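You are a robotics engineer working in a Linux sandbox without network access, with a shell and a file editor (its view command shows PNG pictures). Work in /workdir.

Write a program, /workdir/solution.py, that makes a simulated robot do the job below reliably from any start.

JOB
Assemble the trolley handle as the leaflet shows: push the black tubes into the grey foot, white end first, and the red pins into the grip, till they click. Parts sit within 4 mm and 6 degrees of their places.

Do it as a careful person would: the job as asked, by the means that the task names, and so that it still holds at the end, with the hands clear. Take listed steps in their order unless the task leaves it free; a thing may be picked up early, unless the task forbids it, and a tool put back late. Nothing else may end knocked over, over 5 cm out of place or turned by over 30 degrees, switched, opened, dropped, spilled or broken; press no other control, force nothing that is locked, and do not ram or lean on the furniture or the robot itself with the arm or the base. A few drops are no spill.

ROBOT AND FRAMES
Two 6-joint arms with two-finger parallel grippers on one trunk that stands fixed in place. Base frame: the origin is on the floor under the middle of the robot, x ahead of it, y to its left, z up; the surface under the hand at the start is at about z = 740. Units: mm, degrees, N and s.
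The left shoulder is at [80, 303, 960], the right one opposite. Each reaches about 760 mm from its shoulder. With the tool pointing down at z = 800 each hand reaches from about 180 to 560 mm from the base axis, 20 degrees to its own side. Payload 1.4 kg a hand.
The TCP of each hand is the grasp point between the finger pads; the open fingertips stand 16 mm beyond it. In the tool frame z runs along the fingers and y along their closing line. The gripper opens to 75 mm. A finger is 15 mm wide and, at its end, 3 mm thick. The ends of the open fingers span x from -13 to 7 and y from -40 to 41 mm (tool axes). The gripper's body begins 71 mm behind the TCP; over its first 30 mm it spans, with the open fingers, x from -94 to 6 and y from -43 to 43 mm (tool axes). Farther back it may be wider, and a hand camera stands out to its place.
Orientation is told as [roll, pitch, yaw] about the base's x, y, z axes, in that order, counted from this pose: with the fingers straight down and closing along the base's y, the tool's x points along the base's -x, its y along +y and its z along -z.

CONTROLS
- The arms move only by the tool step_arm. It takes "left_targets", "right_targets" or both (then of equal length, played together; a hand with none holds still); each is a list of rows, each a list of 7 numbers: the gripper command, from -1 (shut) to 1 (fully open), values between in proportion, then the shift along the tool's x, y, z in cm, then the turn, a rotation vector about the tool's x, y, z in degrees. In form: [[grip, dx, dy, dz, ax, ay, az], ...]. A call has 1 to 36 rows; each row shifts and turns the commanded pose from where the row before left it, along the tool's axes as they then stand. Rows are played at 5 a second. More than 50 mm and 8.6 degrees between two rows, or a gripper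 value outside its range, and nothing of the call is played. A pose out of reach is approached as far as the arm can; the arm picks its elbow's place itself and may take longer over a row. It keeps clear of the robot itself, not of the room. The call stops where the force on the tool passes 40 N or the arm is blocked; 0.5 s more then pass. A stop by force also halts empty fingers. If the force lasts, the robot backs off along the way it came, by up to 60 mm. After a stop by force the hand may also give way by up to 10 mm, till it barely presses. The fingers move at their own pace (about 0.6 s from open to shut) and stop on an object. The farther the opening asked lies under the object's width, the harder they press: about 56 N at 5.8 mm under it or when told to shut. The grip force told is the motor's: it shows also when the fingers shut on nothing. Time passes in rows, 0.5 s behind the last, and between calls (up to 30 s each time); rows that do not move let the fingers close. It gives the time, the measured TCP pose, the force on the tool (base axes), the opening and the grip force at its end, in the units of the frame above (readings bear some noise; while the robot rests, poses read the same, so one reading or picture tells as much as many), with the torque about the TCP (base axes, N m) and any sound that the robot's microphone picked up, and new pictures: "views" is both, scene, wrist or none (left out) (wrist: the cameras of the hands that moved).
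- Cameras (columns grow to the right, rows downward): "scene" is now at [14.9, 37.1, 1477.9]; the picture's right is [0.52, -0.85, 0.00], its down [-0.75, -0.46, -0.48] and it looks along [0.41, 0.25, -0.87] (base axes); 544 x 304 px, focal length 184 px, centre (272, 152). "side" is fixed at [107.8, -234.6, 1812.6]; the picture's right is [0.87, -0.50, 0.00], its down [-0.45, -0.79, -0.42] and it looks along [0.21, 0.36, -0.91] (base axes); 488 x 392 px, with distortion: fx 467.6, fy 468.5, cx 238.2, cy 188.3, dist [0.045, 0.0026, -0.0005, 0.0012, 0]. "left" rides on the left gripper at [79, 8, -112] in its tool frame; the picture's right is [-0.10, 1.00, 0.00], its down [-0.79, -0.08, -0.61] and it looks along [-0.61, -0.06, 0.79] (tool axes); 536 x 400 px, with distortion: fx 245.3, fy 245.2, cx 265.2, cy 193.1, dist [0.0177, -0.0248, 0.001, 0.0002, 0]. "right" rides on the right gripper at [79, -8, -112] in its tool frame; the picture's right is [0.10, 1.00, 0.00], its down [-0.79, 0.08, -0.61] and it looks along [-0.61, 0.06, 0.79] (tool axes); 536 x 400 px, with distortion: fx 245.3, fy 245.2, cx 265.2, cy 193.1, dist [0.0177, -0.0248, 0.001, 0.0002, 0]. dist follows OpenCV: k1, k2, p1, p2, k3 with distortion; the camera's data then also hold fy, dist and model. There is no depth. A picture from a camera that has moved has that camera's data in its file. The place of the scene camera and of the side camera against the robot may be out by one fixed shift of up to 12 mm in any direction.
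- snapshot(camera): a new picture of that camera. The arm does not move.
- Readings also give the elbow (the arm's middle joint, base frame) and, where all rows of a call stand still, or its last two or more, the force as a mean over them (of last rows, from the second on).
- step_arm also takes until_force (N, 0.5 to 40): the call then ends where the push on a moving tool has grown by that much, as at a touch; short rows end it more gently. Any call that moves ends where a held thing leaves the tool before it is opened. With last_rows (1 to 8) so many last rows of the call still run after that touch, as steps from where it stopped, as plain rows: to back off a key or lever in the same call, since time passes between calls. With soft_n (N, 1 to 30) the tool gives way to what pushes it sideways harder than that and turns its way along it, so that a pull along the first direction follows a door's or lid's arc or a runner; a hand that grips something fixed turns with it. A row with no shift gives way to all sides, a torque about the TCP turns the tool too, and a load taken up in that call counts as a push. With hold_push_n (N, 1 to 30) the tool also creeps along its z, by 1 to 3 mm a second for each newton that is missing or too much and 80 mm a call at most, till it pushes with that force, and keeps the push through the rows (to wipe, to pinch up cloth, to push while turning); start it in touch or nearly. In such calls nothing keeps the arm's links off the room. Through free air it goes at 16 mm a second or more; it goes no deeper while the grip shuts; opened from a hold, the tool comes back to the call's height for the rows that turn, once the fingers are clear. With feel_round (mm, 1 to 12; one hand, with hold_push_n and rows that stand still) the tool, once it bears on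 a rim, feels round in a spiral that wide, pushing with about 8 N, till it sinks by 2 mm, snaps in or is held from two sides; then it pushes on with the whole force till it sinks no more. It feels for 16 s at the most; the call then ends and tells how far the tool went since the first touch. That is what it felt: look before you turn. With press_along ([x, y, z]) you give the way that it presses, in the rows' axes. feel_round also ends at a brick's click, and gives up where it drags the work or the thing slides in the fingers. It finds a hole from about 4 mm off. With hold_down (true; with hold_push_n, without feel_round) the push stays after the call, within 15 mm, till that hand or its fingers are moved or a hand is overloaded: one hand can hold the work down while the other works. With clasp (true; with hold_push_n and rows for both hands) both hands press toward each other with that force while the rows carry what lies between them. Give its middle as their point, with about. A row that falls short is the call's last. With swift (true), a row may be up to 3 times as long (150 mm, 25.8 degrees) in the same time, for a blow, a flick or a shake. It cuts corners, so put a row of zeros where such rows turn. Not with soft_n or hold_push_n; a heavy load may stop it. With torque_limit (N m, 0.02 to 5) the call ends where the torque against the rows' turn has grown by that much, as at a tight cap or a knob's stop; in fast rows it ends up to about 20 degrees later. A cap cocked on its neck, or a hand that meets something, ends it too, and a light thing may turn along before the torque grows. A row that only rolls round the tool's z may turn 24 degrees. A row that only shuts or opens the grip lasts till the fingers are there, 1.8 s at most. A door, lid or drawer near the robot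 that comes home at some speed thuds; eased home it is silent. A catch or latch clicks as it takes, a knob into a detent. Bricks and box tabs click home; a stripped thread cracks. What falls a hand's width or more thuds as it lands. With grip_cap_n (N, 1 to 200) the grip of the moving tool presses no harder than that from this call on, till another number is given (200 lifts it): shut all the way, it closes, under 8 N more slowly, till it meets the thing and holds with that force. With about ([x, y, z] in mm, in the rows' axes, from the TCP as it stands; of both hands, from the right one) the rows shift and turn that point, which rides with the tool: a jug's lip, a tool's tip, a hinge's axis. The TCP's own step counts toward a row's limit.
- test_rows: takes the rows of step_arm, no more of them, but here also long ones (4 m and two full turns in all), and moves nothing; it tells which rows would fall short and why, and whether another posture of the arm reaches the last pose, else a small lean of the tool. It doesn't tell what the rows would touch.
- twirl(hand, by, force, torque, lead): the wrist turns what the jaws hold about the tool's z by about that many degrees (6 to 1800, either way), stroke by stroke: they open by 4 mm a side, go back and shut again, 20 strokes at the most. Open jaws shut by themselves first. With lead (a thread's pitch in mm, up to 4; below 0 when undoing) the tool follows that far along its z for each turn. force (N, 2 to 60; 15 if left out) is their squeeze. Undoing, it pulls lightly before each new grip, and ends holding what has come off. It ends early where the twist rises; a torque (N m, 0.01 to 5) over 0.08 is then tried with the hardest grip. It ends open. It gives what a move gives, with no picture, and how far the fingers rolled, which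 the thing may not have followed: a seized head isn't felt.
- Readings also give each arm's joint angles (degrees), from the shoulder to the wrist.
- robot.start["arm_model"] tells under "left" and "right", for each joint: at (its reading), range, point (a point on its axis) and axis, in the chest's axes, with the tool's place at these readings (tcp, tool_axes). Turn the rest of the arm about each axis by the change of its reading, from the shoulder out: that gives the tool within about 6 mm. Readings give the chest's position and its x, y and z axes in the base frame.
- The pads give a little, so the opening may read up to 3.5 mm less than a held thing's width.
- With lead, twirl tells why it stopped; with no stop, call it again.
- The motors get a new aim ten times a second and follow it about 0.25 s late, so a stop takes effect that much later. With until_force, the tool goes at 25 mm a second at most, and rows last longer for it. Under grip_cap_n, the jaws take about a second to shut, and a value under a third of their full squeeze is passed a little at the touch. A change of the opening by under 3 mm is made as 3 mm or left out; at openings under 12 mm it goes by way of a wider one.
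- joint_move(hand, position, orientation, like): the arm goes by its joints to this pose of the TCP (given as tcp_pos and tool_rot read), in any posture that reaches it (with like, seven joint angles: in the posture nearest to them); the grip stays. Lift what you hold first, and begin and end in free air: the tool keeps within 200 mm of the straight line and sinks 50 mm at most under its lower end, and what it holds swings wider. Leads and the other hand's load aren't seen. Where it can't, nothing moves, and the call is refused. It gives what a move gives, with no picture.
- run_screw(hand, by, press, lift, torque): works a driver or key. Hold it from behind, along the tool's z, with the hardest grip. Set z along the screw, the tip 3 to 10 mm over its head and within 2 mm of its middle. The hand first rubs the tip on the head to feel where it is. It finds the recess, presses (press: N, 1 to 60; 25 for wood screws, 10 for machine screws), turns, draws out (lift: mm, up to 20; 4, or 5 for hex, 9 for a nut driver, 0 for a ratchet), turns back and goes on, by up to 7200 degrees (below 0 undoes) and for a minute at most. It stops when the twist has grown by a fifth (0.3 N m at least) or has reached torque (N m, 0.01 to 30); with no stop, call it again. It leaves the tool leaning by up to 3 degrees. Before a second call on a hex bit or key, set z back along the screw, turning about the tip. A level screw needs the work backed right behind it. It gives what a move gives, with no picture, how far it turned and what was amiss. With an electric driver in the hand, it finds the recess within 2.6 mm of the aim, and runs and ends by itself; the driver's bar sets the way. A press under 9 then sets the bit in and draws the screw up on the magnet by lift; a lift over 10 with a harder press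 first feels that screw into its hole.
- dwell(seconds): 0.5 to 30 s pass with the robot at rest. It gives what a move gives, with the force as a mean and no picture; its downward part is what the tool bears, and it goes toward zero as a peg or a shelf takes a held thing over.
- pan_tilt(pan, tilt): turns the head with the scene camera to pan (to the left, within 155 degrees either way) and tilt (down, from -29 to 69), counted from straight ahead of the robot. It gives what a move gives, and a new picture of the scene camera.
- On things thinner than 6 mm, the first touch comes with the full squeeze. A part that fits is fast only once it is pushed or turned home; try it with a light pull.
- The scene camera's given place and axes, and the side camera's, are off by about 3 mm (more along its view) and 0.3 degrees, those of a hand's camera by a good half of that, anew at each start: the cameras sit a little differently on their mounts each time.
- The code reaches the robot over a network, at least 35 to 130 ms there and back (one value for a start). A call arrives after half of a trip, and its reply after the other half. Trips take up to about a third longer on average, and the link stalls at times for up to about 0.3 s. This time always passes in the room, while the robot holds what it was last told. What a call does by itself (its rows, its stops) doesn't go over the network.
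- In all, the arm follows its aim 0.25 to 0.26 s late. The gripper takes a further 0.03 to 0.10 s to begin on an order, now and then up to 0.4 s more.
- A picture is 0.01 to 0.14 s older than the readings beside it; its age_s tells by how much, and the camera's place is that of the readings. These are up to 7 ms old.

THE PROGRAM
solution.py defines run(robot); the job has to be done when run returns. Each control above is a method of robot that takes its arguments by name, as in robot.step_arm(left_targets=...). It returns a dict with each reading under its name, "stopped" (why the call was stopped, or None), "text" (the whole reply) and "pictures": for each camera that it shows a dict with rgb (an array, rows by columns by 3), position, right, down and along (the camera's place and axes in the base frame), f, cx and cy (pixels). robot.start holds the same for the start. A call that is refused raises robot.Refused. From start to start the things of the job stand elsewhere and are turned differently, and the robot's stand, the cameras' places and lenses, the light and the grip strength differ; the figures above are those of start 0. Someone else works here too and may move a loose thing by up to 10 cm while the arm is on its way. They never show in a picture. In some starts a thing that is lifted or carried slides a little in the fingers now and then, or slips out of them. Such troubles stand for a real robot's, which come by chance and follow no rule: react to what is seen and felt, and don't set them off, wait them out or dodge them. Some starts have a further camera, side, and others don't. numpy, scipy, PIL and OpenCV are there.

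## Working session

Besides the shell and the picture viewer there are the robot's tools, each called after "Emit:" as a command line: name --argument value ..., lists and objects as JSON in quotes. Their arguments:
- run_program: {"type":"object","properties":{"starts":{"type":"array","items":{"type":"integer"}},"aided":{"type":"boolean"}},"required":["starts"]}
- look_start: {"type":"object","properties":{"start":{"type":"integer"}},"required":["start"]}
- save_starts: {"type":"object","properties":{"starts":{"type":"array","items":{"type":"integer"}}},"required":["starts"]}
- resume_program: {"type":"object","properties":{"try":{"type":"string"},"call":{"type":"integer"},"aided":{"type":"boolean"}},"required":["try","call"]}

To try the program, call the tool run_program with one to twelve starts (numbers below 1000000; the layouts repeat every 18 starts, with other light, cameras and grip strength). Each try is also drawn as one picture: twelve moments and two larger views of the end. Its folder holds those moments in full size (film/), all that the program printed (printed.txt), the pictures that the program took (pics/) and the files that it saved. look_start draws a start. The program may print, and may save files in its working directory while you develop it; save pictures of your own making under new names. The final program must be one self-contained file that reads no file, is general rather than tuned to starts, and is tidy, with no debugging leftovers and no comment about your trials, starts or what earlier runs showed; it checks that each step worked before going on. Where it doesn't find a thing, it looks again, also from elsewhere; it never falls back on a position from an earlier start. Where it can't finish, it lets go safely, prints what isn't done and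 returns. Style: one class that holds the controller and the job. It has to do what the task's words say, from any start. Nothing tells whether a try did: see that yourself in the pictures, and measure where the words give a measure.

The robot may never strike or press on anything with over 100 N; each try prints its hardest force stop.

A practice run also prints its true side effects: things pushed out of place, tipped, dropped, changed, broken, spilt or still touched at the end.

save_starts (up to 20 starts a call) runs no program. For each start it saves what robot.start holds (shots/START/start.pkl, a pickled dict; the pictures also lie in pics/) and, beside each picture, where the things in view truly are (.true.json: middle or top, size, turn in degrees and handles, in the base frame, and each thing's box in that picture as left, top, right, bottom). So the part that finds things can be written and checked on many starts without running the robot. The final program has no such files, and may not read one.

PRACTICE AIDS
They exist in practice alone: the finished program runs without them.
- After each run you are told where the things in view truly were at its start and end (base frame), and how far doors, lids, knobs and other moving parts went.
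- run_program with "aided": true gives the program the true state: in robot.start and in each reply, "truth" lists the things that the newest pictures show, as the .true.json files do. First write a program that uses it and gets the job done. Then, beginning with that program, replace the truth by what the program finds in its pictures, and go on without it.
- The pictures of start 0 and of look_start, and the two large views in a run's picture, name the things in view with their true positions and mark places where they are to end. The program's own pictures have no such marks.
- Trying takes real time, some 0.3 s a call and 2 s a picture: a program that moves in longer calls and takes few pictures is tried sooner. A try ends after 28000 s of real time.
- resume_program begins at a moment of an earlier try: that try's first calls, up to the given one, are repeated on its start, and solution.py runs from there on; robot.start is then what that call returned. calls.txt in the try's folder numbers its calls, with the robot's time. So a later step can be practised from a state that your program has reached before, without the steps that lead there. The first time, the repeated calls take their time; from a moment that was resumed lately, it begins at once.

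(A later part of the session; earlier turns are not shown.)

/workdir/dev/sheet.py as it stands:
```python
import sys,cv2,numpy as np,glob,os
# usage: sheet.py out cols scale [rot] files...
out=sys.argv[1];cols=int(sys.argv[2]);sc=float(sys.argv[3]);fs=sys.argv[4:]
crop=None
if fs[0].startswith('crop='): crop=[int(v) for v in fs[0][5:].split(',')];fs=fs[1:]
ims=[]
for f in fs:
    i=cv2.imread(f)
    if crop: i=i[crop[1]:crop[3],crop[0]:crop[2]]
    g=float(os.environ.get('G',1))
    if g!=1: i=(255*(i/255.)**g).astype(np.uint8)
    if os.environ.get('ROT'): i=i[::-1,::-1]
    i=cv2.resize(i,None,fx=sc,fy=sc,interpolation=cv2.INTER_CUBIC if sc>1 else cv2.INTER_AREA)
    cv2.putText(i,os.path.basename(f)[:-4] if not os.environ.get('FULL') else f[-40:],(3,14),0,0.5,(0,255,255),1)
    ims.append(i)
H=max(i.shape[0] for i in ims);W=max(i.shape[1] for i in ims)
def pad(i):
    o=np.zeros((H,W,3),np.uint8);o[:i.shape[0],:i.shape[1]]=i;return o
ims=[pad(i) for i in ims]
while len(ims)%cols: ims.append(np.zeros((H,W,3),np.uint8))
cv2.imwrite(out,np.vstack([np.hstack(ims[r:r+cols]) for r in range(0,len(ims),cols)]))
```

Emit:
run_program --starts '[0,1,2,3,4,5,6,7,8]' --aided true

```text
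start 0: the program ran to its end; ended at 33 s after 13 calls; force stops 0; side effects: none; picture: runs/008_start0/film.png
truly, at the start (base frame, mm): handle foot middle [447.0, 342.0, 753.0], turned -30.0 degrees; guide bezel middle [420.0, 470.0, 753.0], turned -15.0 degrees; inner tube middle [224.0, -28.0, 747.0], turned 4.0 degrees; inner tube middle [300.0, -51.0, 747.0], turned -4.0 degrees; hand grip middle [427.0, 50.0, 753.0], turned 79.0 degrees; outer tube middle [232.0, 252.0, 749.0], turned -1.0 degrees; outer tube middle [289.0, 264.0, 749.0], turned 4.0 degrees; lock pin middle [417.0, -194.0, 748.0], turned -60.0 degrees; lock pin middle [506.0, -32.0, 748.0], turned -4.0 degrees; pin block middle [278.0, -315.0, 750.0], turned -90.0 degrees
truly, at the end (base frame, mm): handle foot middle [447.0, 342.0, 753.0], turned -30.0 degrees; guide bezel middle [420.0, 470.0, 753.0], turned -15.0 degrees; inner tube middle [224.0, -28.0, 747.0], turned 4.0 degrees; inner tube middle [300.0, -51.0, 747.0], turned -4.0 degrees; hand grip middle [427.0, 50.0, 753.0], turned 79.0 degrees; outer tube middle [232.0, 252.0, 749.0], turned -1.0 degrees; outer tube middle [289.0, 264.0, 749.0], turned 4.0 degrees; lock pin middle [417.0, -194.0, 748.0], turned -60.0 degrees; lock pin middle [506.0, -32.0, 748.0], turned -4.0 degrees; pin block middle [278.0, -315.0, 750.0], turned -90.0 degrees
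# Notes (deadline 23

start 1: the program ran to its end; ended at 35 s after 13 calls; force stops 0; side effects: none; picture: runs/008_start1/film.png
truly, at the start (base frame, mm): handle foot middle [491.0, 398.0, 753.0], turned -16.0 degrees; guide bezel middle [458.0, 533.0, 753.0], turned -6.0 degrees; inner tube middle [297.0, -14.0, 747.0], turned 9.0 degrees; inner tube middle [354.0, -50.0, 747.0], turned 0.0 degrees; hand grip middle [476.0, 44.0, 753.0], turned -93.0 degrees; outer tube middle [288.0, 354.0, 749.0], turned 8.0 degrees; outer tube middle [354.0, 338.0, 749.0], turned 3.0 degrees; lock pin middle [531.0, -208.0, 748.0], turned -173.0 degrees; lock pin middle [412.0, -120.0, 748.0], turned 177.0 degrees; pin block middle [328.0, -265.0, 750.0], turned -90.0 degrees
truly, at the end (base frame, mm): handle foot middle [491.0, 398.0, 753.0], turned -16.0 degrees; guide bezel middle [458.0, 533.0, 753.0], turned -6.0 degrees; inner tube middle [297.0, -14.0, 747.0], turned 9.0 degrees; inner tube middle [354.0, -50.0, 747.0], turned 0.0 degrees; hand grip middle [476.0, 44.0, 753.0], turned -93.0 degrees; outer tube middle [288.0, 354.0, 749.0], turned 8.0 degrees; outer tube middle [354.0, 338.0, 749.0], turned 3.0 degrees; lock pin middle [531.0, -208.0, 748.0], turned -173.0 degrees; lock pin middle [412.0, -120.0, 748.0], turned 177.0 degrees; pin block middle [328.0, -265.0, 750.0], turned -90.0 degrees
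# Notes (deadline 23

start 2: the program ran to its end; ended at 35 s after 13 calls; force stops 0; side effects: none; picture: runs/008_start2/film.png
truly, at the start (base frame, mm): handle foot middle [543.0, 220.0, 753.0], turned 22.0 degrees; guide bezel middle [651.0, 332.0, 753.0], turned 16.0 degrees; inner tube middle [343.0, -202.0, 747.0], turned 4.0 degrees; inner tube middle [511.0, -90.0, 747.0], turned -2.0 degrees; hand grip middle [594.0, -425.0, 753.0], turned 122.0 degrees; outer tube middle [320.0, 194.0, 749.0], turned -2.0 degrees; outer tube middle [409.0, 244.0, 749.0], turned 2.0 degrees; lock pin middle [571.0, -194.0, 748.0], turned -114.0 degrees; lock pin middle [452.0, -325.0, 748.0], turned 159.0 degrees; pin block middle [378.0, -415.0, 750.0], turned -90.0 degrees
truly, at the end (base frame, mm): handle foot middle [543.0, 220.0, 753.0], turned 22.0 degrees; guide bezel middle [651.0, 332.0, 753.0], turned 16.0 degrees; inner tube middle [343.0, -202.0, 747.0], turned 4.0 degrees; inner tube middle [511.0, -90.0, 747.0], turned -2.0 degrees; hand grip middle [594.0, -425.0, 753.0], turned 122.0 degrees; outer tube middle [320.0, 194.0, 749.0], turned -2.0 degrees; outer tube middle [409.0, 244.0, 749.0], turned 2.0 degrees; lock pin middle [571.0, -194.0, 748.0], turned -114.0 degrees; lock pin middle [452.0, -325.0, 748.0], turned 159.0 degrees; pin block middle [378.0, -415.0, 750.0], turned -90.0 degrees
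# Notes (deadline 23

start 3: the program ran to its end; ended at 33 s after 13 calls; force stops 0; side effects: none; picture: runs/008_start3/film.png
truly, at the start (base frame, mm): handle foot middle [507.0, 272.0, 753.0], turned 3.0 degrees; guide bezel middle [515.0, 407.0, 753.0], turned -31.0 degrees; inner tube middle [300.0, -167.0, 747.0], turned 6.0 degrees; inner tube middle [480.0, -142.0, 747.0], turned -14.0 degrees; hand grip middle [687.0, -431.0, 753.0], turned 56.0 degrees; outer tube middle [280.0, 231.0, 749.0], turned -6.0 degrees; outer tube middle [344.0, 164.0, 749.0], turned -2.0 degrees; lock pin middle [481.0, -322.0, 748.0], turned -113.0 degrees; lock pin middle [613.0, -303.0, 748.0], turned 116.0 degrees; pin block middle [328.0, -365.0, 750.0], turned -90.0 degrees
truly, at the end (base frame, mm): handle foot middle [507.0, 272.0, 753.0], turned 3.0 degrees; guide bezel middle [515.0, 407.0, 753.0], turned -31.0 degrees; inner tube middle [300.0, -167.0, 747.0], turned 6.0 degrees; inner tube middle [480.0, -142.0, 747.0], turned -14.0 degrees; hand grip middle [687.0, -431.0, 753.0], turned 56.0 degrees; outer tube middle [280.0, 231.0, 749.0], turned -6.0 degrees; outer tube middle [344.0, 164.0, 749.0], turned -2.0 degrees; lock pin middle [481.0, -322.0, 748.0], turned -113.0 degrees; lock pin middle [613.0, -303.0, 748.0], turned 116.0 degrees; pin block middle [328.0, -365.0, 750.0], turned -90.0 degrees
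# Notes (deadline 23

start 4: the program ran to its end; ended at 34 s after 13 calls; force stops 0; side effects: none; picture: runs/008_start4/film.png
truly, at the start (base frame, mm): handle foot middle [569.0, 263.0, 753.0], turned 0.0 degrees; guide bezel middle [467.0, 373.0, 753.0], turned 35.0 degrees; inner tube middle [311.0, -28.0, 747.0], turned 2.0 degrees; inner tube middle [474.0, -84.0, 747.0], turned -3.0 degrees; hand grip middle [586.0, -345.0, 753.0], turned -2.0 degrees; outer tube middle [323.0, 251.0, 749.0], turned 6.0 degrees; outer tube middle [405.0, 179.0, 749.0], turned -8.0 degrees; lock pin middle [451.0, -367.0, 748.0], turned -13.0 degrees; lock pin middle [599.0, -72.0, 748.0], turned -10.0 degrees; pin block middle [378.0, -315.0, 750.0], turned -90.0 degrees
truly, at the end (base frame, mm): handle foot middle [569.0, 263.0, 753.0], turned 0.0 degrees; guide bezel middle [467.0, 373.0, 753.0], turned 35.0 degrees; inner tube middle [311.0, -28.0, 747.0], turned 2.0 degrees; inner tube middle [474.0, -84.0, 747.0], turned -3.0 degrees; hand grip middle [586.0, -345.0, 753.0], turned -2.0 degrees; outer tube middle [323.0, 251.0, 749.0], turned 6.0 degrees; outer tube middle [405.0, 179.0, 749.0], turned -8.0 degrees; lock pin middle [451.0, -367.0, 748.0], turned -13.0 degrees; lock pin middle [599.0, -72.0, 748.0], turned -10.0 degrees; pin block middle [378.0, -315.0, 750.0], turned -90.0 degrees
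# Notes (deadline 23

start 5: the program ran to its end; ended at 33 s after 13 calls; force stops 0; side effects: none; picture: runs/008_start5/film.png
truly, at the start (base frame, mm): handle foot middle [463.0, 338.0, 753.0], turned 18.0 degrees; guide bezel middle [390.0, 504.0, 753.0], turned 17.0 degrees; inner tube middle [242.0, -12.0, 747.0], turned 9.0 degrees; inner tube middle [359.0, -69.0, 747.0], turned 10.0 degrees; hand grip middle [443.0, -338.0, 753.0], turned 66.0 degrees; outer tube middle [242.0, 363.0, 749.0], turned 5.0 degrees; outer tube middle [324.0, 217.0, 749.0], turned -2.0 degrees; lock pin middle [476.0, -121.0, 748.0], turned 160.0 degrees; lock pin middle [377.0, 107.0, 748.0], turned -169.0 degrees; pin block middle [278.0, -265.0, 750.0], turned -90.0 degrees
truly, at the end (base frame, mm): handle foot middle [463.0, 338.0, 753.0], turned 18.0 degrees; guide bezel middle [390.0, 504.0, 753.0], turned 17.0 degrees; inner tube middle [242.0, -12.0, 747.0], turned 9.0 degrees; inner tube middle [359.0, -69.0, 747.0], turned 10.0 degrees; hand grip middle [443.0, -338.0, 753.0], turned 66.0 degrees; outer tube middle [242.0, 363.0, 749.0], turned 5.0 degrees; outer tube middle [324.0, 217.0, 749.0], turned -2.0 degrees; lock pin middle [476.0, -121.0, 748.0], turned 160.0 degrees; lock pin middle [377.0, 107.0, 748.0], turned -169.0 degrees; pin block middle [278.0, -265.0, 750.0], turned -90.0 degrees
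# Notes (deadline 23

start 6: the program ran to its end; ended at 36 s after 13 calls; force stops 0; side effects: none; picture: runs/008_start6/film.png
truly, at the start (base frame, mm): handle foot middle [555.0, 182.0, 753.0], turned -3.0 degrees; guide bezel middle [596.0, 364.0, 753.0], turned -12.0 degrees; inner tube middle [344.0, -136.0, 747.0], turned 2.0 degrees; inner tube middle [403.0, -100.0, 747.0], turned -5.0 degrees; hand grip middle [533.0, -121.0, 753.0], turned 138.0 degrees; outer tube middle [331.0, 193.0, 749.0], turned -1.0 degrees; outer tube middle [387.0, 228.0, 749.0], turned 6.0 degrees; lock pin middle [481.0, -277.0, 748.0], turned -103.0 degrees; lock pin middle [341.0, -335.0, 748.0], turned 11.0 degrees; pin block middle [378.0, -415.0, 750.0], turned -90.0 degrees
truly, at the end (base frame, mm): handle foot middle [555.0, 182.0, 753.0], turned -3.0 degrees; guide bezel middle [596.0, 364.0, 753.0], turned -12.0 degrees; inner tube middle [344.0, -136.0, 747.0], turned 2.0 degrees; inner tube middle [403.0, -100.0, 747.0], turned -5.0 degrees; hand grip middle [533.0, -121.0, 753.0], turned 138.0 degrees; outer tube middle [331.0, 193.0, 749.0], turned -1.0 degrees; outer tube middle [387.0, 228.0, 749.0], turned 6.0 degrees; lock pin middle [481.0, -277.0, 748.0], turned -103.0 degrees; lock pin middle [341.0, -335.0, 748.0], turned 11.0 degrees; pin block middle [378.0, -415.0, 750.0], turned -90.0 degrees
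# Notes (deadline 23

start 7: the program ran to its end; ended at 34 s after 13 calls; force stops 0; side effects: none; picture: runs/008_start7/film.png
truly, at the start (base frame, mm): handle foot middle [381.0, 379.0, 753.0], turned 36.0 degrees; guide bezel middle [419.0, 513.0, 753.0], turned -26.0 degrees; inner tube middle [182.0, -19.0, 747.0], turned 10.0 degrees; inner tube middle [250.0, -33.0, 747.0], turned -3.0 degrees; hand grip middle [372.0, 79.0, 753.0], turned -71.0 degrees; outer tube middle [196.0, 387.0, 749.0], turned -1.0 degrees; outer tube middle [252.0, 335.0, 749.0], turned 4.0 degrees; lock pin middle [498.0, -97.0, 748.0], turned 102.0 degrees; lock pin middle [498.0, 63.0, 748.0], turned 4.0 degrees; pin block middle [228.0, -265.0, 750.0], turned -90.0 degrees
truly, at the end (base frame, mm): handle foot middle [381.0, 379.0, 753.0], turned 36.0 degrees; guide bezel middle [419.0, 513.0, 753.0], turned -26.0 degrees; inner tube middle [182.0, -19.0, 747.0], turned 10.0 degrees; inner tube middle [250.0, -33.0, 747.0], turned -3.0 degrees; hand grip middle [372.0, 79.0, 753.0], turned -71.0 degrees; outer tube middle [196.0, 387.0, 749.0], turned -1.0 degrees; outer tube middle [252.0, 335.0, 749.0], turned 4.0 degrees; lock pin middle [498.0, -97.0, 748.0], turned 102.0 degrees; lock pin middle [498.0, 63.0, 748.0], turned 4.0 degrees; pin block middle [228.0, -265.0, 750.0], turned -90.0 degrees
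# Notes (deadline 23

start 8: the program ran to its end; ended at 34 s after 13 calls; force stops 0; side effects: none; picture: runs/008_start8/film.png
truly, at the start (base frame, mm): handle foot middle [500.0, 203.0, 753.0], turned 32.0 degrees; guide bezel middle [606.0, 382.0, 753.0], turned 13.0 degrees; inner tube middle [290.0, -64.0, 747.0], turned 12.0 degrees; inner tube middle [382.0, -191.0, 747.0], turned 0.0 degrees; hand grip middle [502.0, -282.0, 753.0], turned 133.0 degrees; outer tube middle [278.0, 215.0, 749.0], turned -4.0 degrees; outer tube middle [361.0, 193.0, 749.0], turned 0.0 degrees; lock pin middle [271.0, -433.0, 748.0], turned -8.0 degrees; lock pin middle [502.0, -115.0, 748.0], turned -35.0 degrees; pin block middle [328.0, -365.0, 750.0], turned -90.0 degrees
truly, at the end (base frame, mm): handle foot middle [500.0, 203.0, 753.0], turned 32.0 degrees; guide bezel middle [606.0, 382.0, 753.0], turned 13.0 degrees; inner tube middle [290.0, -64.0, 747.0], turned 12.0 degrees; inner tube middle [382.0, -191.0, 747.0], turned 0.0 degrees; hand grip middle [502.0, -282.0, 753.0], turned 133.0 degrees; outer tube middle [278.0, 215.0, 749.0], turned -4.0 degrees; outer tube middle [361.0, 193.0, 749.0], turned 0.0 degrees; lock pin middle [271.0, -433.0, 748.0], turned -8.0 degrees; lock pin middle [502.0, -115.0, 748.0], turned -35.0 degrees; pin block middle [328.0, -365.0, 750.0], turned -90.0 degrees
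# Notes (deadline 23
```

Emit:
run_program --starts '[9,10,11,12,13,14,15,16,17]' --aided true

```text
start 9: the program ran to its end; ended at 33 s after 13 calls; force stops 0; side effects: none; picture: runs/009_start9/film.png
truly, at the start (base frame, mm): handle foot middle [593.0, 332.0, 753.0], turned 38.0 degrees; guide bezel middle [473.0, 443.0, 753.0], turned -1.0 degrees; inner tube middle [345.0, -126.0, 747.0], turned 3.0 degrees; inner tube middle [425.0, -87.0, 747.0], turned -10.0 degrees; hand grip middle [612.0, -419.0, 753.0], turned 121.0 degrees; outer tube middle [326.0, 248.0, 749.0], turned -7.0 degrees; outer tube middle [453.0, 272.0, 749.0], turned 7.0 degrees; lock pin middle [620.0, -133.0, 748.0], turned -75.0 degrees; lock pin middle [497.0, -97.0, 748.0], turned -121.0 degrees; pin block middle [378.0, -315.0, 750.0], turned -90.0 degrees
truly, at the end (base frame, mm): handle foot middle [593.0, 332.0, 753.0], turned 38.0 degrees; guide bezel middle [473.0, 443.0, 753.0], turned -1.0 degrees; inner tube middle [345.0, -126.0, 747.0], turned 3.0 degrees; inner tube middle [425.0, -87.0, 747.0], turned -10.0 degrees; hand grip middle [612.0, -419.0, 753.0], turned 121.0 degrees; outer tube middle [326.0, 248.0, 749.0], turned -7.0 degrees; outer tube middle [453.0, 272.0, 749.0], turned 7.0 degrees; lock pin middle [620.0, -133.0, 748.0], turned -75.0 degrees; lock pin middle [497.0, -97.0, 748.0], turned -121.0 degrees; pin block middle [378.0, -315.0, 750.0], turned -90.0 degrees
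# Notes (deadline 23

start 10: the program ran to its end; ended at 33 s after 13 calls; force stops 0; side effects: none; picture: runs/009_start10/film.png
truly, at the start (base frame, mm): handle foot middle [379.0, 319.0, 753.0], turned 10.0 degrees; guide bezel middle [391.0, 522.0, 753.0], turned 19.0 degrees; inner tube middle [304.0, 19.0, 747.0], turned -5.0 degrees; inner tube middle [176.0, -14.0, 747.0], turned 2.0 degrees; hand grip middle [437.0, -21.0, 753.0], turned 20.0 degrees; outer tube middle [183.0, 254.0, 749.0], turned -9.0 degrees; outer tube middle [255.0, 330.0, 749.0], turned 3.0 degrees; lock pin middle [459.0, -223.0, 748.0], turned -142.0 degrees; lock pin middle [233.0, -139.0, 748.0], turned -55.0 degrees; pin block middle [228.0, -265.0, 750.0], turned -90.0 degrees; leaflet middle [657.0, 147.0, 873.0], turned -79.0 degrees
truly, at the end (base frame, mm): handle foot middle [379.0, 319.0, 753.0], turned 10.0 degrees; guide bezel middle [391.0, 522.0, 753.0], turned 19.0 degrees; inner tube middle [304.0, 19.0, 747.0], turned -5.0 degrees; inner tube middle [176.0, -14.0, 747.0], turned 2.0 degrees; hand grip middle [437.0, -21.0, 753.0], turned 20.0 degrees; outer tube middle [183.0, 254.0, 749.0], turned -9.0 degrees; outer tube middle [255.0, 330.0, 749.0], turned 3.0 degrees; lock pin middle [459.0, -223.0, 748.0], turned -142.0 degrees; lock pin middle [233.0, -139.0, 748.0], turned -55.0 degrees; pin block middle [228.0, -265.0, 750.0], turned -90.0 degrees
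# Notes (deadline 23

start 11: the program ran to its end; ended at 33 s after 13 calls; force stops 0; side effects: none; picture: runs/009_start11/film.png
truly, at the start (base frame, mm): handle foot middle [480.0, 286.0, 753.0], turned -21.0 degrees; guide bezel middle [498.0, 415.0, 753.0], turned -8.0 degrees; inner tube middle [284.0, -107.0, 747.0], turned -2.0 degrees; inner tube middle [441.0, -185.0, 747.0], turned 5.0 degrees; hand grip middle [585.0, -374.0, 753.0], turned 165.0 degrees; outer tube middle [290.0, 286.0, 749.0], turned -3.0 degrees; outer tube middle [357.0, 157.0, 749.0], turned 3.0 degrees; lock pin middle [498.0, -172.0, 748.0], turned -130.0 degrees; lock pin middle [559.0, -87.0, 748.0], turned -68.0 degrees; pin block middle [328.0, -365.0, 750.0], turned -90.0 degrees
truly, at the end (base frame, mm): handle foot middle [480.0, 286.0, 753.0], turned -21.0 degrees; guide bezel middle [498.0, 415.0, 753.0], turned -8.0 degrees; inner tube middle [284.0, -107.0, 747.0], turned -2.0 degrees; inner tube middle [441.0, -185.0, 747.0], turned 5.0 degrees; hand grip middle [585.0, -374.0, 753.0], turned 165.0 degrees; outer tube middle [290.0, 286.0, 749.0], turned -3.0 degrees; outer tube middle [357.0, 157.0, 749.0], turned 3.0 degrees; lock pin middle [498.0, -172.0, 748.0], turned -130.0 degrees; lock pin middle [559.0, -87.0, 748.0], turned -68.0 degrees; pin block middle [328.0, -365.0, 750.0], turned -90.0 degrees
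# Notes (deadline 23

start 12: the program ran to its end; ended at 34 s after 13 calls; force stops 0; side effects: none; picture: runs/009_start12/film.png
truly, at the start (base frame, mm): handle foot middle [475.0, 341.0, 753.0], turned -6.0 degrees; guide bezel middle [573.0, 470.0, 753.0], turned -15.0 degrees; inner tube middle [298.0, -54.0, 747.0], turned 5.0 degrees; inner tube middle [444.0, -158.0, 747.0], turned -3.0 degrees; hand grip middle [608.0, -330.0, 753.0], turned 163.0 degrees; outer tube middle [310.0, 319.0, 749.0], turned -1.0 degrees; outer tube middle [446.0, 169.0, 749.0], turned -29.0 degrees; lock pin middle [306.0, -382.0, 748.0], turned 142.0 degrees; lock pin middle [545.0, -159.0, 748.0], turned 100.0 degrees; pin block middle [328.0, -315.0, 750.0], turned -90.0 degrees; leaflet middle [689.0, 46.0, 873.0], turned -94.0 degrees
truly, at the end (base frame, mm): handle foot middle [475.0, 341.0, 753.0], turned -6.0 degrees; guide bezel middle [573.0, 470.0, 753.0], turned -15.0 degrees; inner tube middle [298.0, -54.0, 747.0], turned 5.0 degrees; inner tube middle [444.0, -158.0, 747.0], turned -3.0 degrees; hand grip middle [608.0, -330.0, 753.0], turned 163.0 degrees; outer tube middle [310.0, 319.0, 749.0], turned -1.0 degrees; outer tube middle [446.0, 169.0, 749.0], turned -29.0 degrees; lock pin middle [306.0, -382.0, 748.0], turned 142.0 degrees; lock pin middle [545.0, -159.0, 748.0], turned 100.0 degrees; pin block middle [328.0, -315.0, 750.0], turned -90.0 degrees
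# Notes (deadline 23

start 13: the program ran to its end; ended at 34 s after 13 calls; force stops 0; side effects: none; picture: runs/009_start13/film.png
truly, at the start (base frame, mm): handle foot middle [510.0, 347.0, 753.0], turned 33.0 degrees; guide bezel middle [508.0, 532.0, 753.0], turned -24.0 degrees; inner tube middle [284.0, -30.0, 747.0], turned 3.0 degrees; inner tube middle [351.0, -61.0, 747.0], turned -9.0 degrees; hand grip middle [547.0, -85.0, 753.0], turned -79.0 degrees; outer tube middle [277.0, 335.0, 749.0], turned -1.0 degrees; outer tube middle [356.0, 329.0, 749.0], turned -15.0 degrees; lock pin middle [443.0, 8.0, 748.0], turned 64.0 degrees; lock pin middle [450.0, -252.0, 748.0], turned 175.0 degrees; pin block middle [328.0, -265.0, 750.0], turned -90.0 degrees
truly, at the end (base frame, mm): handle foot middle [510.0, 347.0, 753.0], turned 33.0 degrees; guide bezel middle [508.0, 532.0, 753.0], turned -24.0 degrees; inner tube middle [284.0, -30.0, 747.0], turned 3.0 degrees; inner tube middle [351.0, -61.0, 747.0], turned -9.0 degrees; hand grip middle [547.0, -85.0, 753.0], turned -79.0 degrees; outer tube middle [277.0, 335.0, 749.0], turned -1.0 degrees; outer tube middle [356.0, 329.0, 749.0], turned -15.0 degrees; lock pin middle [443.0, 8.0, 748.0], turned 64.0 degrees; lock pin middle [450.0, -252.0, 748.0], turned 175.0 degrees; pin block middle [328.0, -265.0, 750.0], turned -90.0 degrees
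# Notes (deadline 23

start 14: the program ran to its end; ended at 33 s after 13 calls; force stops 0; side effects: none; picture: runs/009_start14/film.png
truly, at the start (base frame, mm): handle foot middle [520.0, 373.0, 753.0], turned -30.0 degrees; guide bezel middle [594.0, 512.0, 753.0], turned 17.0 degrees; inner tube middle [291.0, -79.0, 747.0], turned 8.0 degrees; inner tube middle [417.0, 75.0, 747.0], turned -18.0 degrees; hand grip middle [602.0, -192.0, 753.0], turned -165.0 degrees; outer tube middle [280.0, 290.0, 749.0], turned -1.0 degrees; outer tube middle [354.0, 354.0, 749.0], turned -7.0 degrees; lock pin middle [397.0, -339.0, 748.0], turned 176.0 degrees; lock pin middle [526.0, 3.0, 748.0], turned -109.0 degrees; pin block middle [328.0, -265.0, 750.0], turned -90.0 degrees
truly, at the end (base frame, mm): handle foot middle [520.0, 373.0, 753.0], turned -30.0 degrees; guide bezel middle [594.0, 512.0, 753.0], turned 17.0 degrees; inner tube middle [291.0, -79.0, 747.0], turned 8.0 degrees; inner tube middle [417.0, 75.0, 747.0], turned -18.0 degrees; hand grip middle [602.0, -192.0, 753.0], turned -165.0 degrees; outer tube middle [280.0, 290.0, 749.0], turned -1.0 degrees; outer tube middle [354.0, 354.0, 749.0], turned -7.0 degrees; lock pin middle [397.0, -339.0, 748.0], turned 176.0 degrees; lock pin middle [526.0, 3.0, 748.0], turned -109.0 degrees; pin block middle [328.0, -265.0, 750.0], turned -90.0 degrees
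# Notes (deadline 23

start 15: the program ran to its end; ended at 35 s after 13 calls; force stops 0; side effects: none; picture: runs/009_start15/film.png
truly, at the start (base frame, mm): handle foot middle [428.0, 387.0, 753.0], turned -32.0 degrees; guide bezel middle [426.0, 530.0, 753.0], turned 2.0 degrees; inner tube middle [256.0, 17.0, 747.0], turned -5.0 degrees; inner tube middle [313.0, -43.0, 747.0], turned -1.0 degrees; hand grip middle [416.0, 110.0, 753.0], turned 21.0 degrees; outer tube middle [253.0, 312.0, 749.0], turned -3.0 degrees; outer tube middle [306.0, 340.0, 749.0], turned 3.0 degrees; lock pin middle [362.0, -189.0, 748.0], turned -67.0 degrees; lock pin middle [418.0, -309.0, 748.0], turned 136.0 degrees; pin block middle [278.0, -265.0, 750.0], turned -90.0 degrees; leaflet middle [673.0, 33.0, 873.0], turned -77.0 degrees
truly, at the end (base frame, mm): handle foot middle [428.0, 387.0, 753.0], turned -32.0 degrees; guide bezel middle [426.0, 530.0, 753.0], turned 2.0 degrees; inner tube middle [256.0, 17.0, 747.0], turned -5.0 degrees; inner tube middle [313.0, -43.0, 747.0], turned -1.0 degrees; hand grip middle [416.0, 110.0, 753.0], turned 21.0 degrees; outer tube middle [253.0, 312.0, 749.0], turned -3.0 degrees; outer tube middle [306.0, 340.0, 749.0], turned 3.0 degrees; lock pin middle [362.0, -189.0, 748.0], turned -67.0 degrees; lock pin middle [418.0, -309.0, 748.0], turned 136.0 degrees; pin block middle [278.0, -265.0, 750.0], turned -90.0 degrees
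# Notes (deadline 23

start 16: the program ran to its end; ended at 35 s after 13 calls; force stops 0; side effects: none; picture: runs/009_start16/film.png
truly, at the start (base frame, mm): handle foot middle [507.0, 241.0, 753.0], turned -3.0 degrees; guide bezel middle [445.0, 373.0, 753.0], turned 6.0 degrees; inner tube middle [286.0, -189.0, 747.0], turned 7.0 degrees; inner tube middle [347.0, -222.0, 747.0], turned 3.0 degrees; hand grip middle [490.0, -270.0, 753.0], turned 89.0 degrees; outer tube middle [288.0, 226.0, 749.0], turned -13.0 degrees; outer tube middle [391.0, 78.0, 749.0], turned -13.0 degrees; lock pin middle [687.0, -375.0, 748.0], turned 64.0 degrees; lock pin middle [271.0, -487.0, 748.0], turned -128.0 degrees; pin block middle [328.0, -415.0, 750.0], turned -90.0 degrees; leaflet middle [751.0, 72.0, 873.0], turned -99.0 degrees
truly, at the end (base frame, mm): handle foot middle [507.0, 241.0, 753.0], turned -3.0 degrees; guide bezel middle [445.0, 373.0, 753.0], turned 6.0 degrees; inner tube middle [286.0, -189.0, 747.0], turned 7.0 degrees; inner tube middle [347.0, -222.0, 747.0], turned 3.0 degrees; hand grip middle [490.0, -270.0, 753.0], turned 89.0 degrees; outer tube middle [288.0, 226.0, 749.0], turned -13.0 degrees; outer tube middle [391.0, 78.0, 749.0], turned -13.0 degrees; lock pin middle [687.0, -375.0, 748.0], turned 64.0 degrees; lock pin middle [271.0, -487.0, 748.0], turned -128.0 degrees; pin block middle [328.0, -415.0, 750.0], turned -90.0 degrees
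# Notes (deadline 23

start 17: the program ran to its end; ended at 33 s after 13 calls; force stops 0; side effects: none; picture: runs/009_start17/film.png
truly, at the start (base frame, mm): handle foot middle [687.0, 54.0, 753.0], turned -26.0 degrees; guide bezel middle [781.0, 163.0, 753.0], turned -68.0 degrees; inner tube middle [247.0, -85.0, 747.0], turned -38.0 degrees; inner tube middle [332.0, -188.0, 747.0], turned -59.0 degrees; hand grip middle [278.0, -545.0, 753.0], turned -36.0 degrees; outer tube middle [513.0, 173.0, 749.0], turned -51.0 degrees; outer tube middle [602.0, 176.0, 749.0], turned -45.0 degrees; lock pin middle [538.0, -194.0, 748.0], turned 140.0 degrees; lock pin middle [416.0, -220.0, 748.0], turned -164.0 degrees; leaflet middle [728.0, -265.0, 873.0], turned -140.0 degrees
truly, at the end (base frame, mm): handle foot middle [687.0, 54.0, 753.0], turned -26.0 degrees; guide bezel middle [781.0, 163.0, 753.0], turned -68.0 degrees; inner tube middle [247.0, -85.0, 747.0], turned -38.0 degrees; inner tube middle [332.0, -188.0, 747.0], turned -59.0 degrees; hand grip middle [278.0, -545.0, 753.0], turned -36.0 degrees; outer tube middle [513.0, 173.0, 749.0], turned -51.0 degrees; outer tube middle [602.0, 176.0, 749.0], turned -45.0 degrees; lock pin middle [538.0, -194.0, 748.0], turned 140.0 degrees; lock pin middle [416.0, -220.0, 748.0], turned -164.0 degrees; pin block middle [115.0, -278.0, 750.0], turned -135.0 degrees; tape measure middle [382.0, -735.0, 773.0], turned -110.0 degrees
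# Notes (deadline 23
```

```bash
cd /workdir; ls runs/009_start17/pics; python3 dev/sheet.py tmp/a.png 3 1 $(for s in 0 2 3 7 8; do ls runs/008_start$s/pics/003_scene.png; done) $(for s in 10 12 16 17; do ls runs/009_start$s/pics/003_scene.png; done)
```

```text
000_left.json
000_left.png
000_right.json
000_right.png
000_scene.json
000_scene.png
000_side.json
000_side.png
003_scene.json
003_scene.png
004_left.json
004_left.png
005_left.json
005_left.png
006_left.json
006_left.png
008_left.json
008_left.png
010_right.json
010_right.png
012_right.json
012_right.png
013_right.json
013_right.png
015_right.json
015_right.pngls: cannot access 'runs/008_start2/pics/003_scene.png': No such file or directory
ls: cannot access 'runs/008_start8/pics/003_scene.png': No such file or directory
```

View /workdir/tmp/a.png

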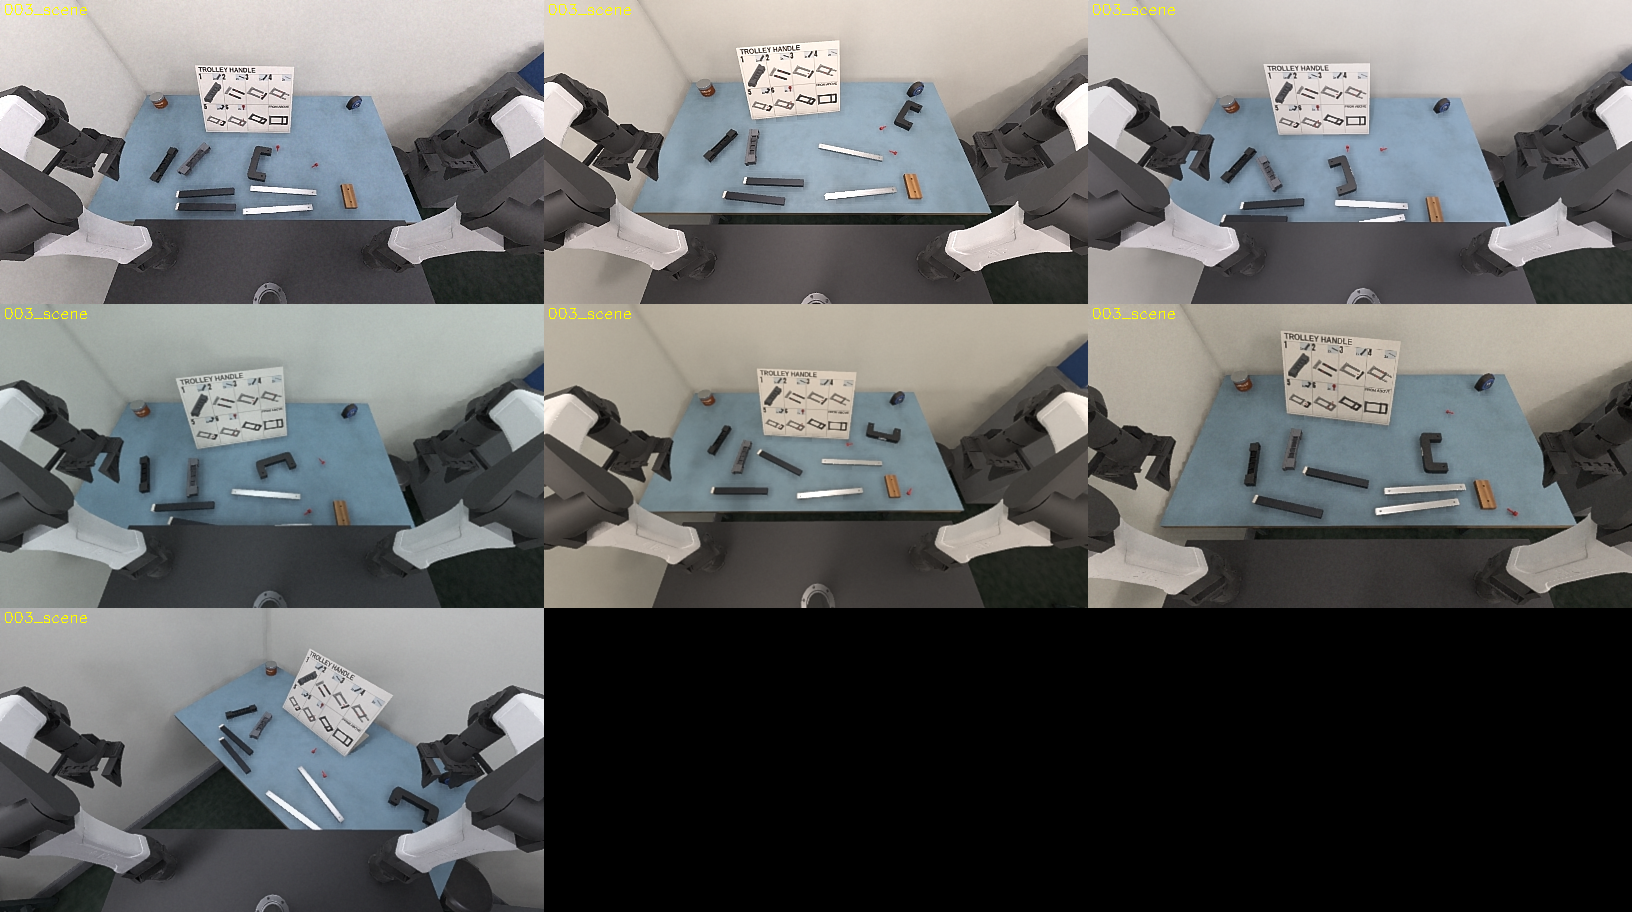

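```bash
cd /workdir; python3 - <<'E'
import pickle,glob,cv2,numpy as np
ims=[]
for s,i in ((7,4),(7,6),(10,9),(10,11),(12,5),(16,12),(3,10),(17,7),(14,12)):
    L=pickle.load(open(glob.glob(f'runs/00[89]_start{s}/log.pkl')[0],'rb'))
    V=[l for l in L if l['tag']=='view' and l['pictures']]
    l=V[{4:0,5:1,6:2,7:3,9:4,10:5,11:6,12:7}[i]]
    ims.append(list(l['pictures'].values())[0]['rgb'][::-1,::-1,::-1])
cv2.imwrite('tmp/a.png',np.vstack([np.hstack(ims[i:i+3]) for i in (0,3,6)]))
E
```

```text
(no output)
```

View /workdir/tmp/a.png

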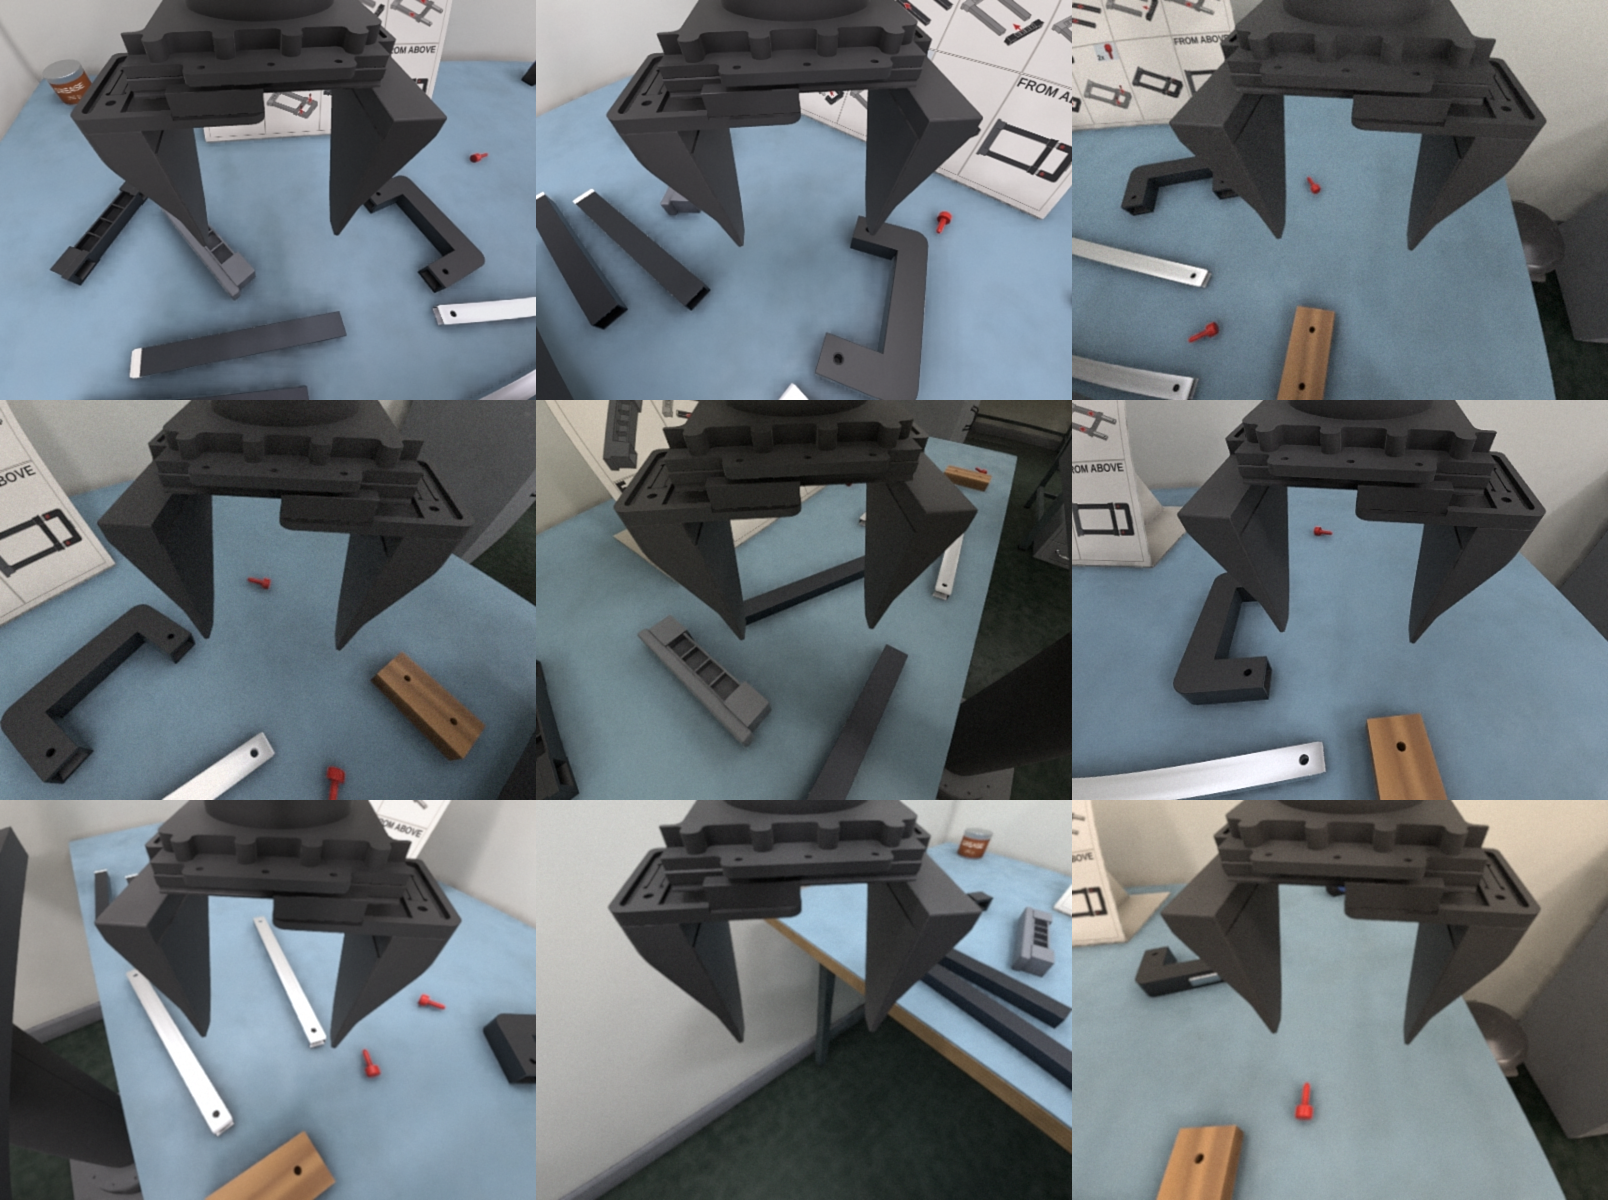

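```bash
cd /workdir; python3 - <<'E'
import pickle,glob,cv2,numpy as np
c=[]
for f in glob.glob('runs/00[45689]*/pics/*_[lr]*.png'):
    im=cv2.imread(f).astype(np.float32)
    m=((im[...,2]>2.0*im[...,1])&(im[...,2]>70)&(im[...,1]<1.4*im[...,0])).astype(np.uint8)
    n,lab,st,ce=cv2.connectedComponentsWithStats(m)
    for k in range(1,n):
        x,y=ce[k].astype(int)
        if 40<x<496 and 40<y<360: c.append((st[k,4],f,x,y))
c.sort(reverse=True)
ims=[cv2.resize(cv2.imread(f)[y-40:y+40,x-40:x+40],None,fx=4,fy=4,interpolation=cv2.INTER_CUBIC) for a,f,x,y in c[:8]]
print(c[:8])
cv2.imwrite('tmp/a.png',np.vstack([np.hstack(ims[i:i+4]) for i in (0,4)]))
E
```

```text
[(np.int32(709), 'runs/006_start13/pics/056_right.png', np.int64(425), np.int64(45)), (np.int32(649), 'runs/006_start0/pics/049_right.png', np.int64(67), np.int64(90)), (np.int32(608), 'runs/004_start0/pics/025_right.png', np.int64(265), np.int64(154)), (np.int32(439), 'runs/009_start15/pics/016_right.png', np.int64(483), np.int64(69)), (np.int32(422), 'runs/006_start0/pics/050_right.png', np.int64(127), np.int64(69)), (np.int32(323), 'runs/009_start14/pics/015_right.png', np.int64(302), np.int64(93)), (np.int32(316), 'runs/008_start0/pics/015_right.png', np.int64(459), np.int64(113)), (np.int32(312), 'runs/009_start17/pics/015_right.png', np.int64(445), np.int64(107))]
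```

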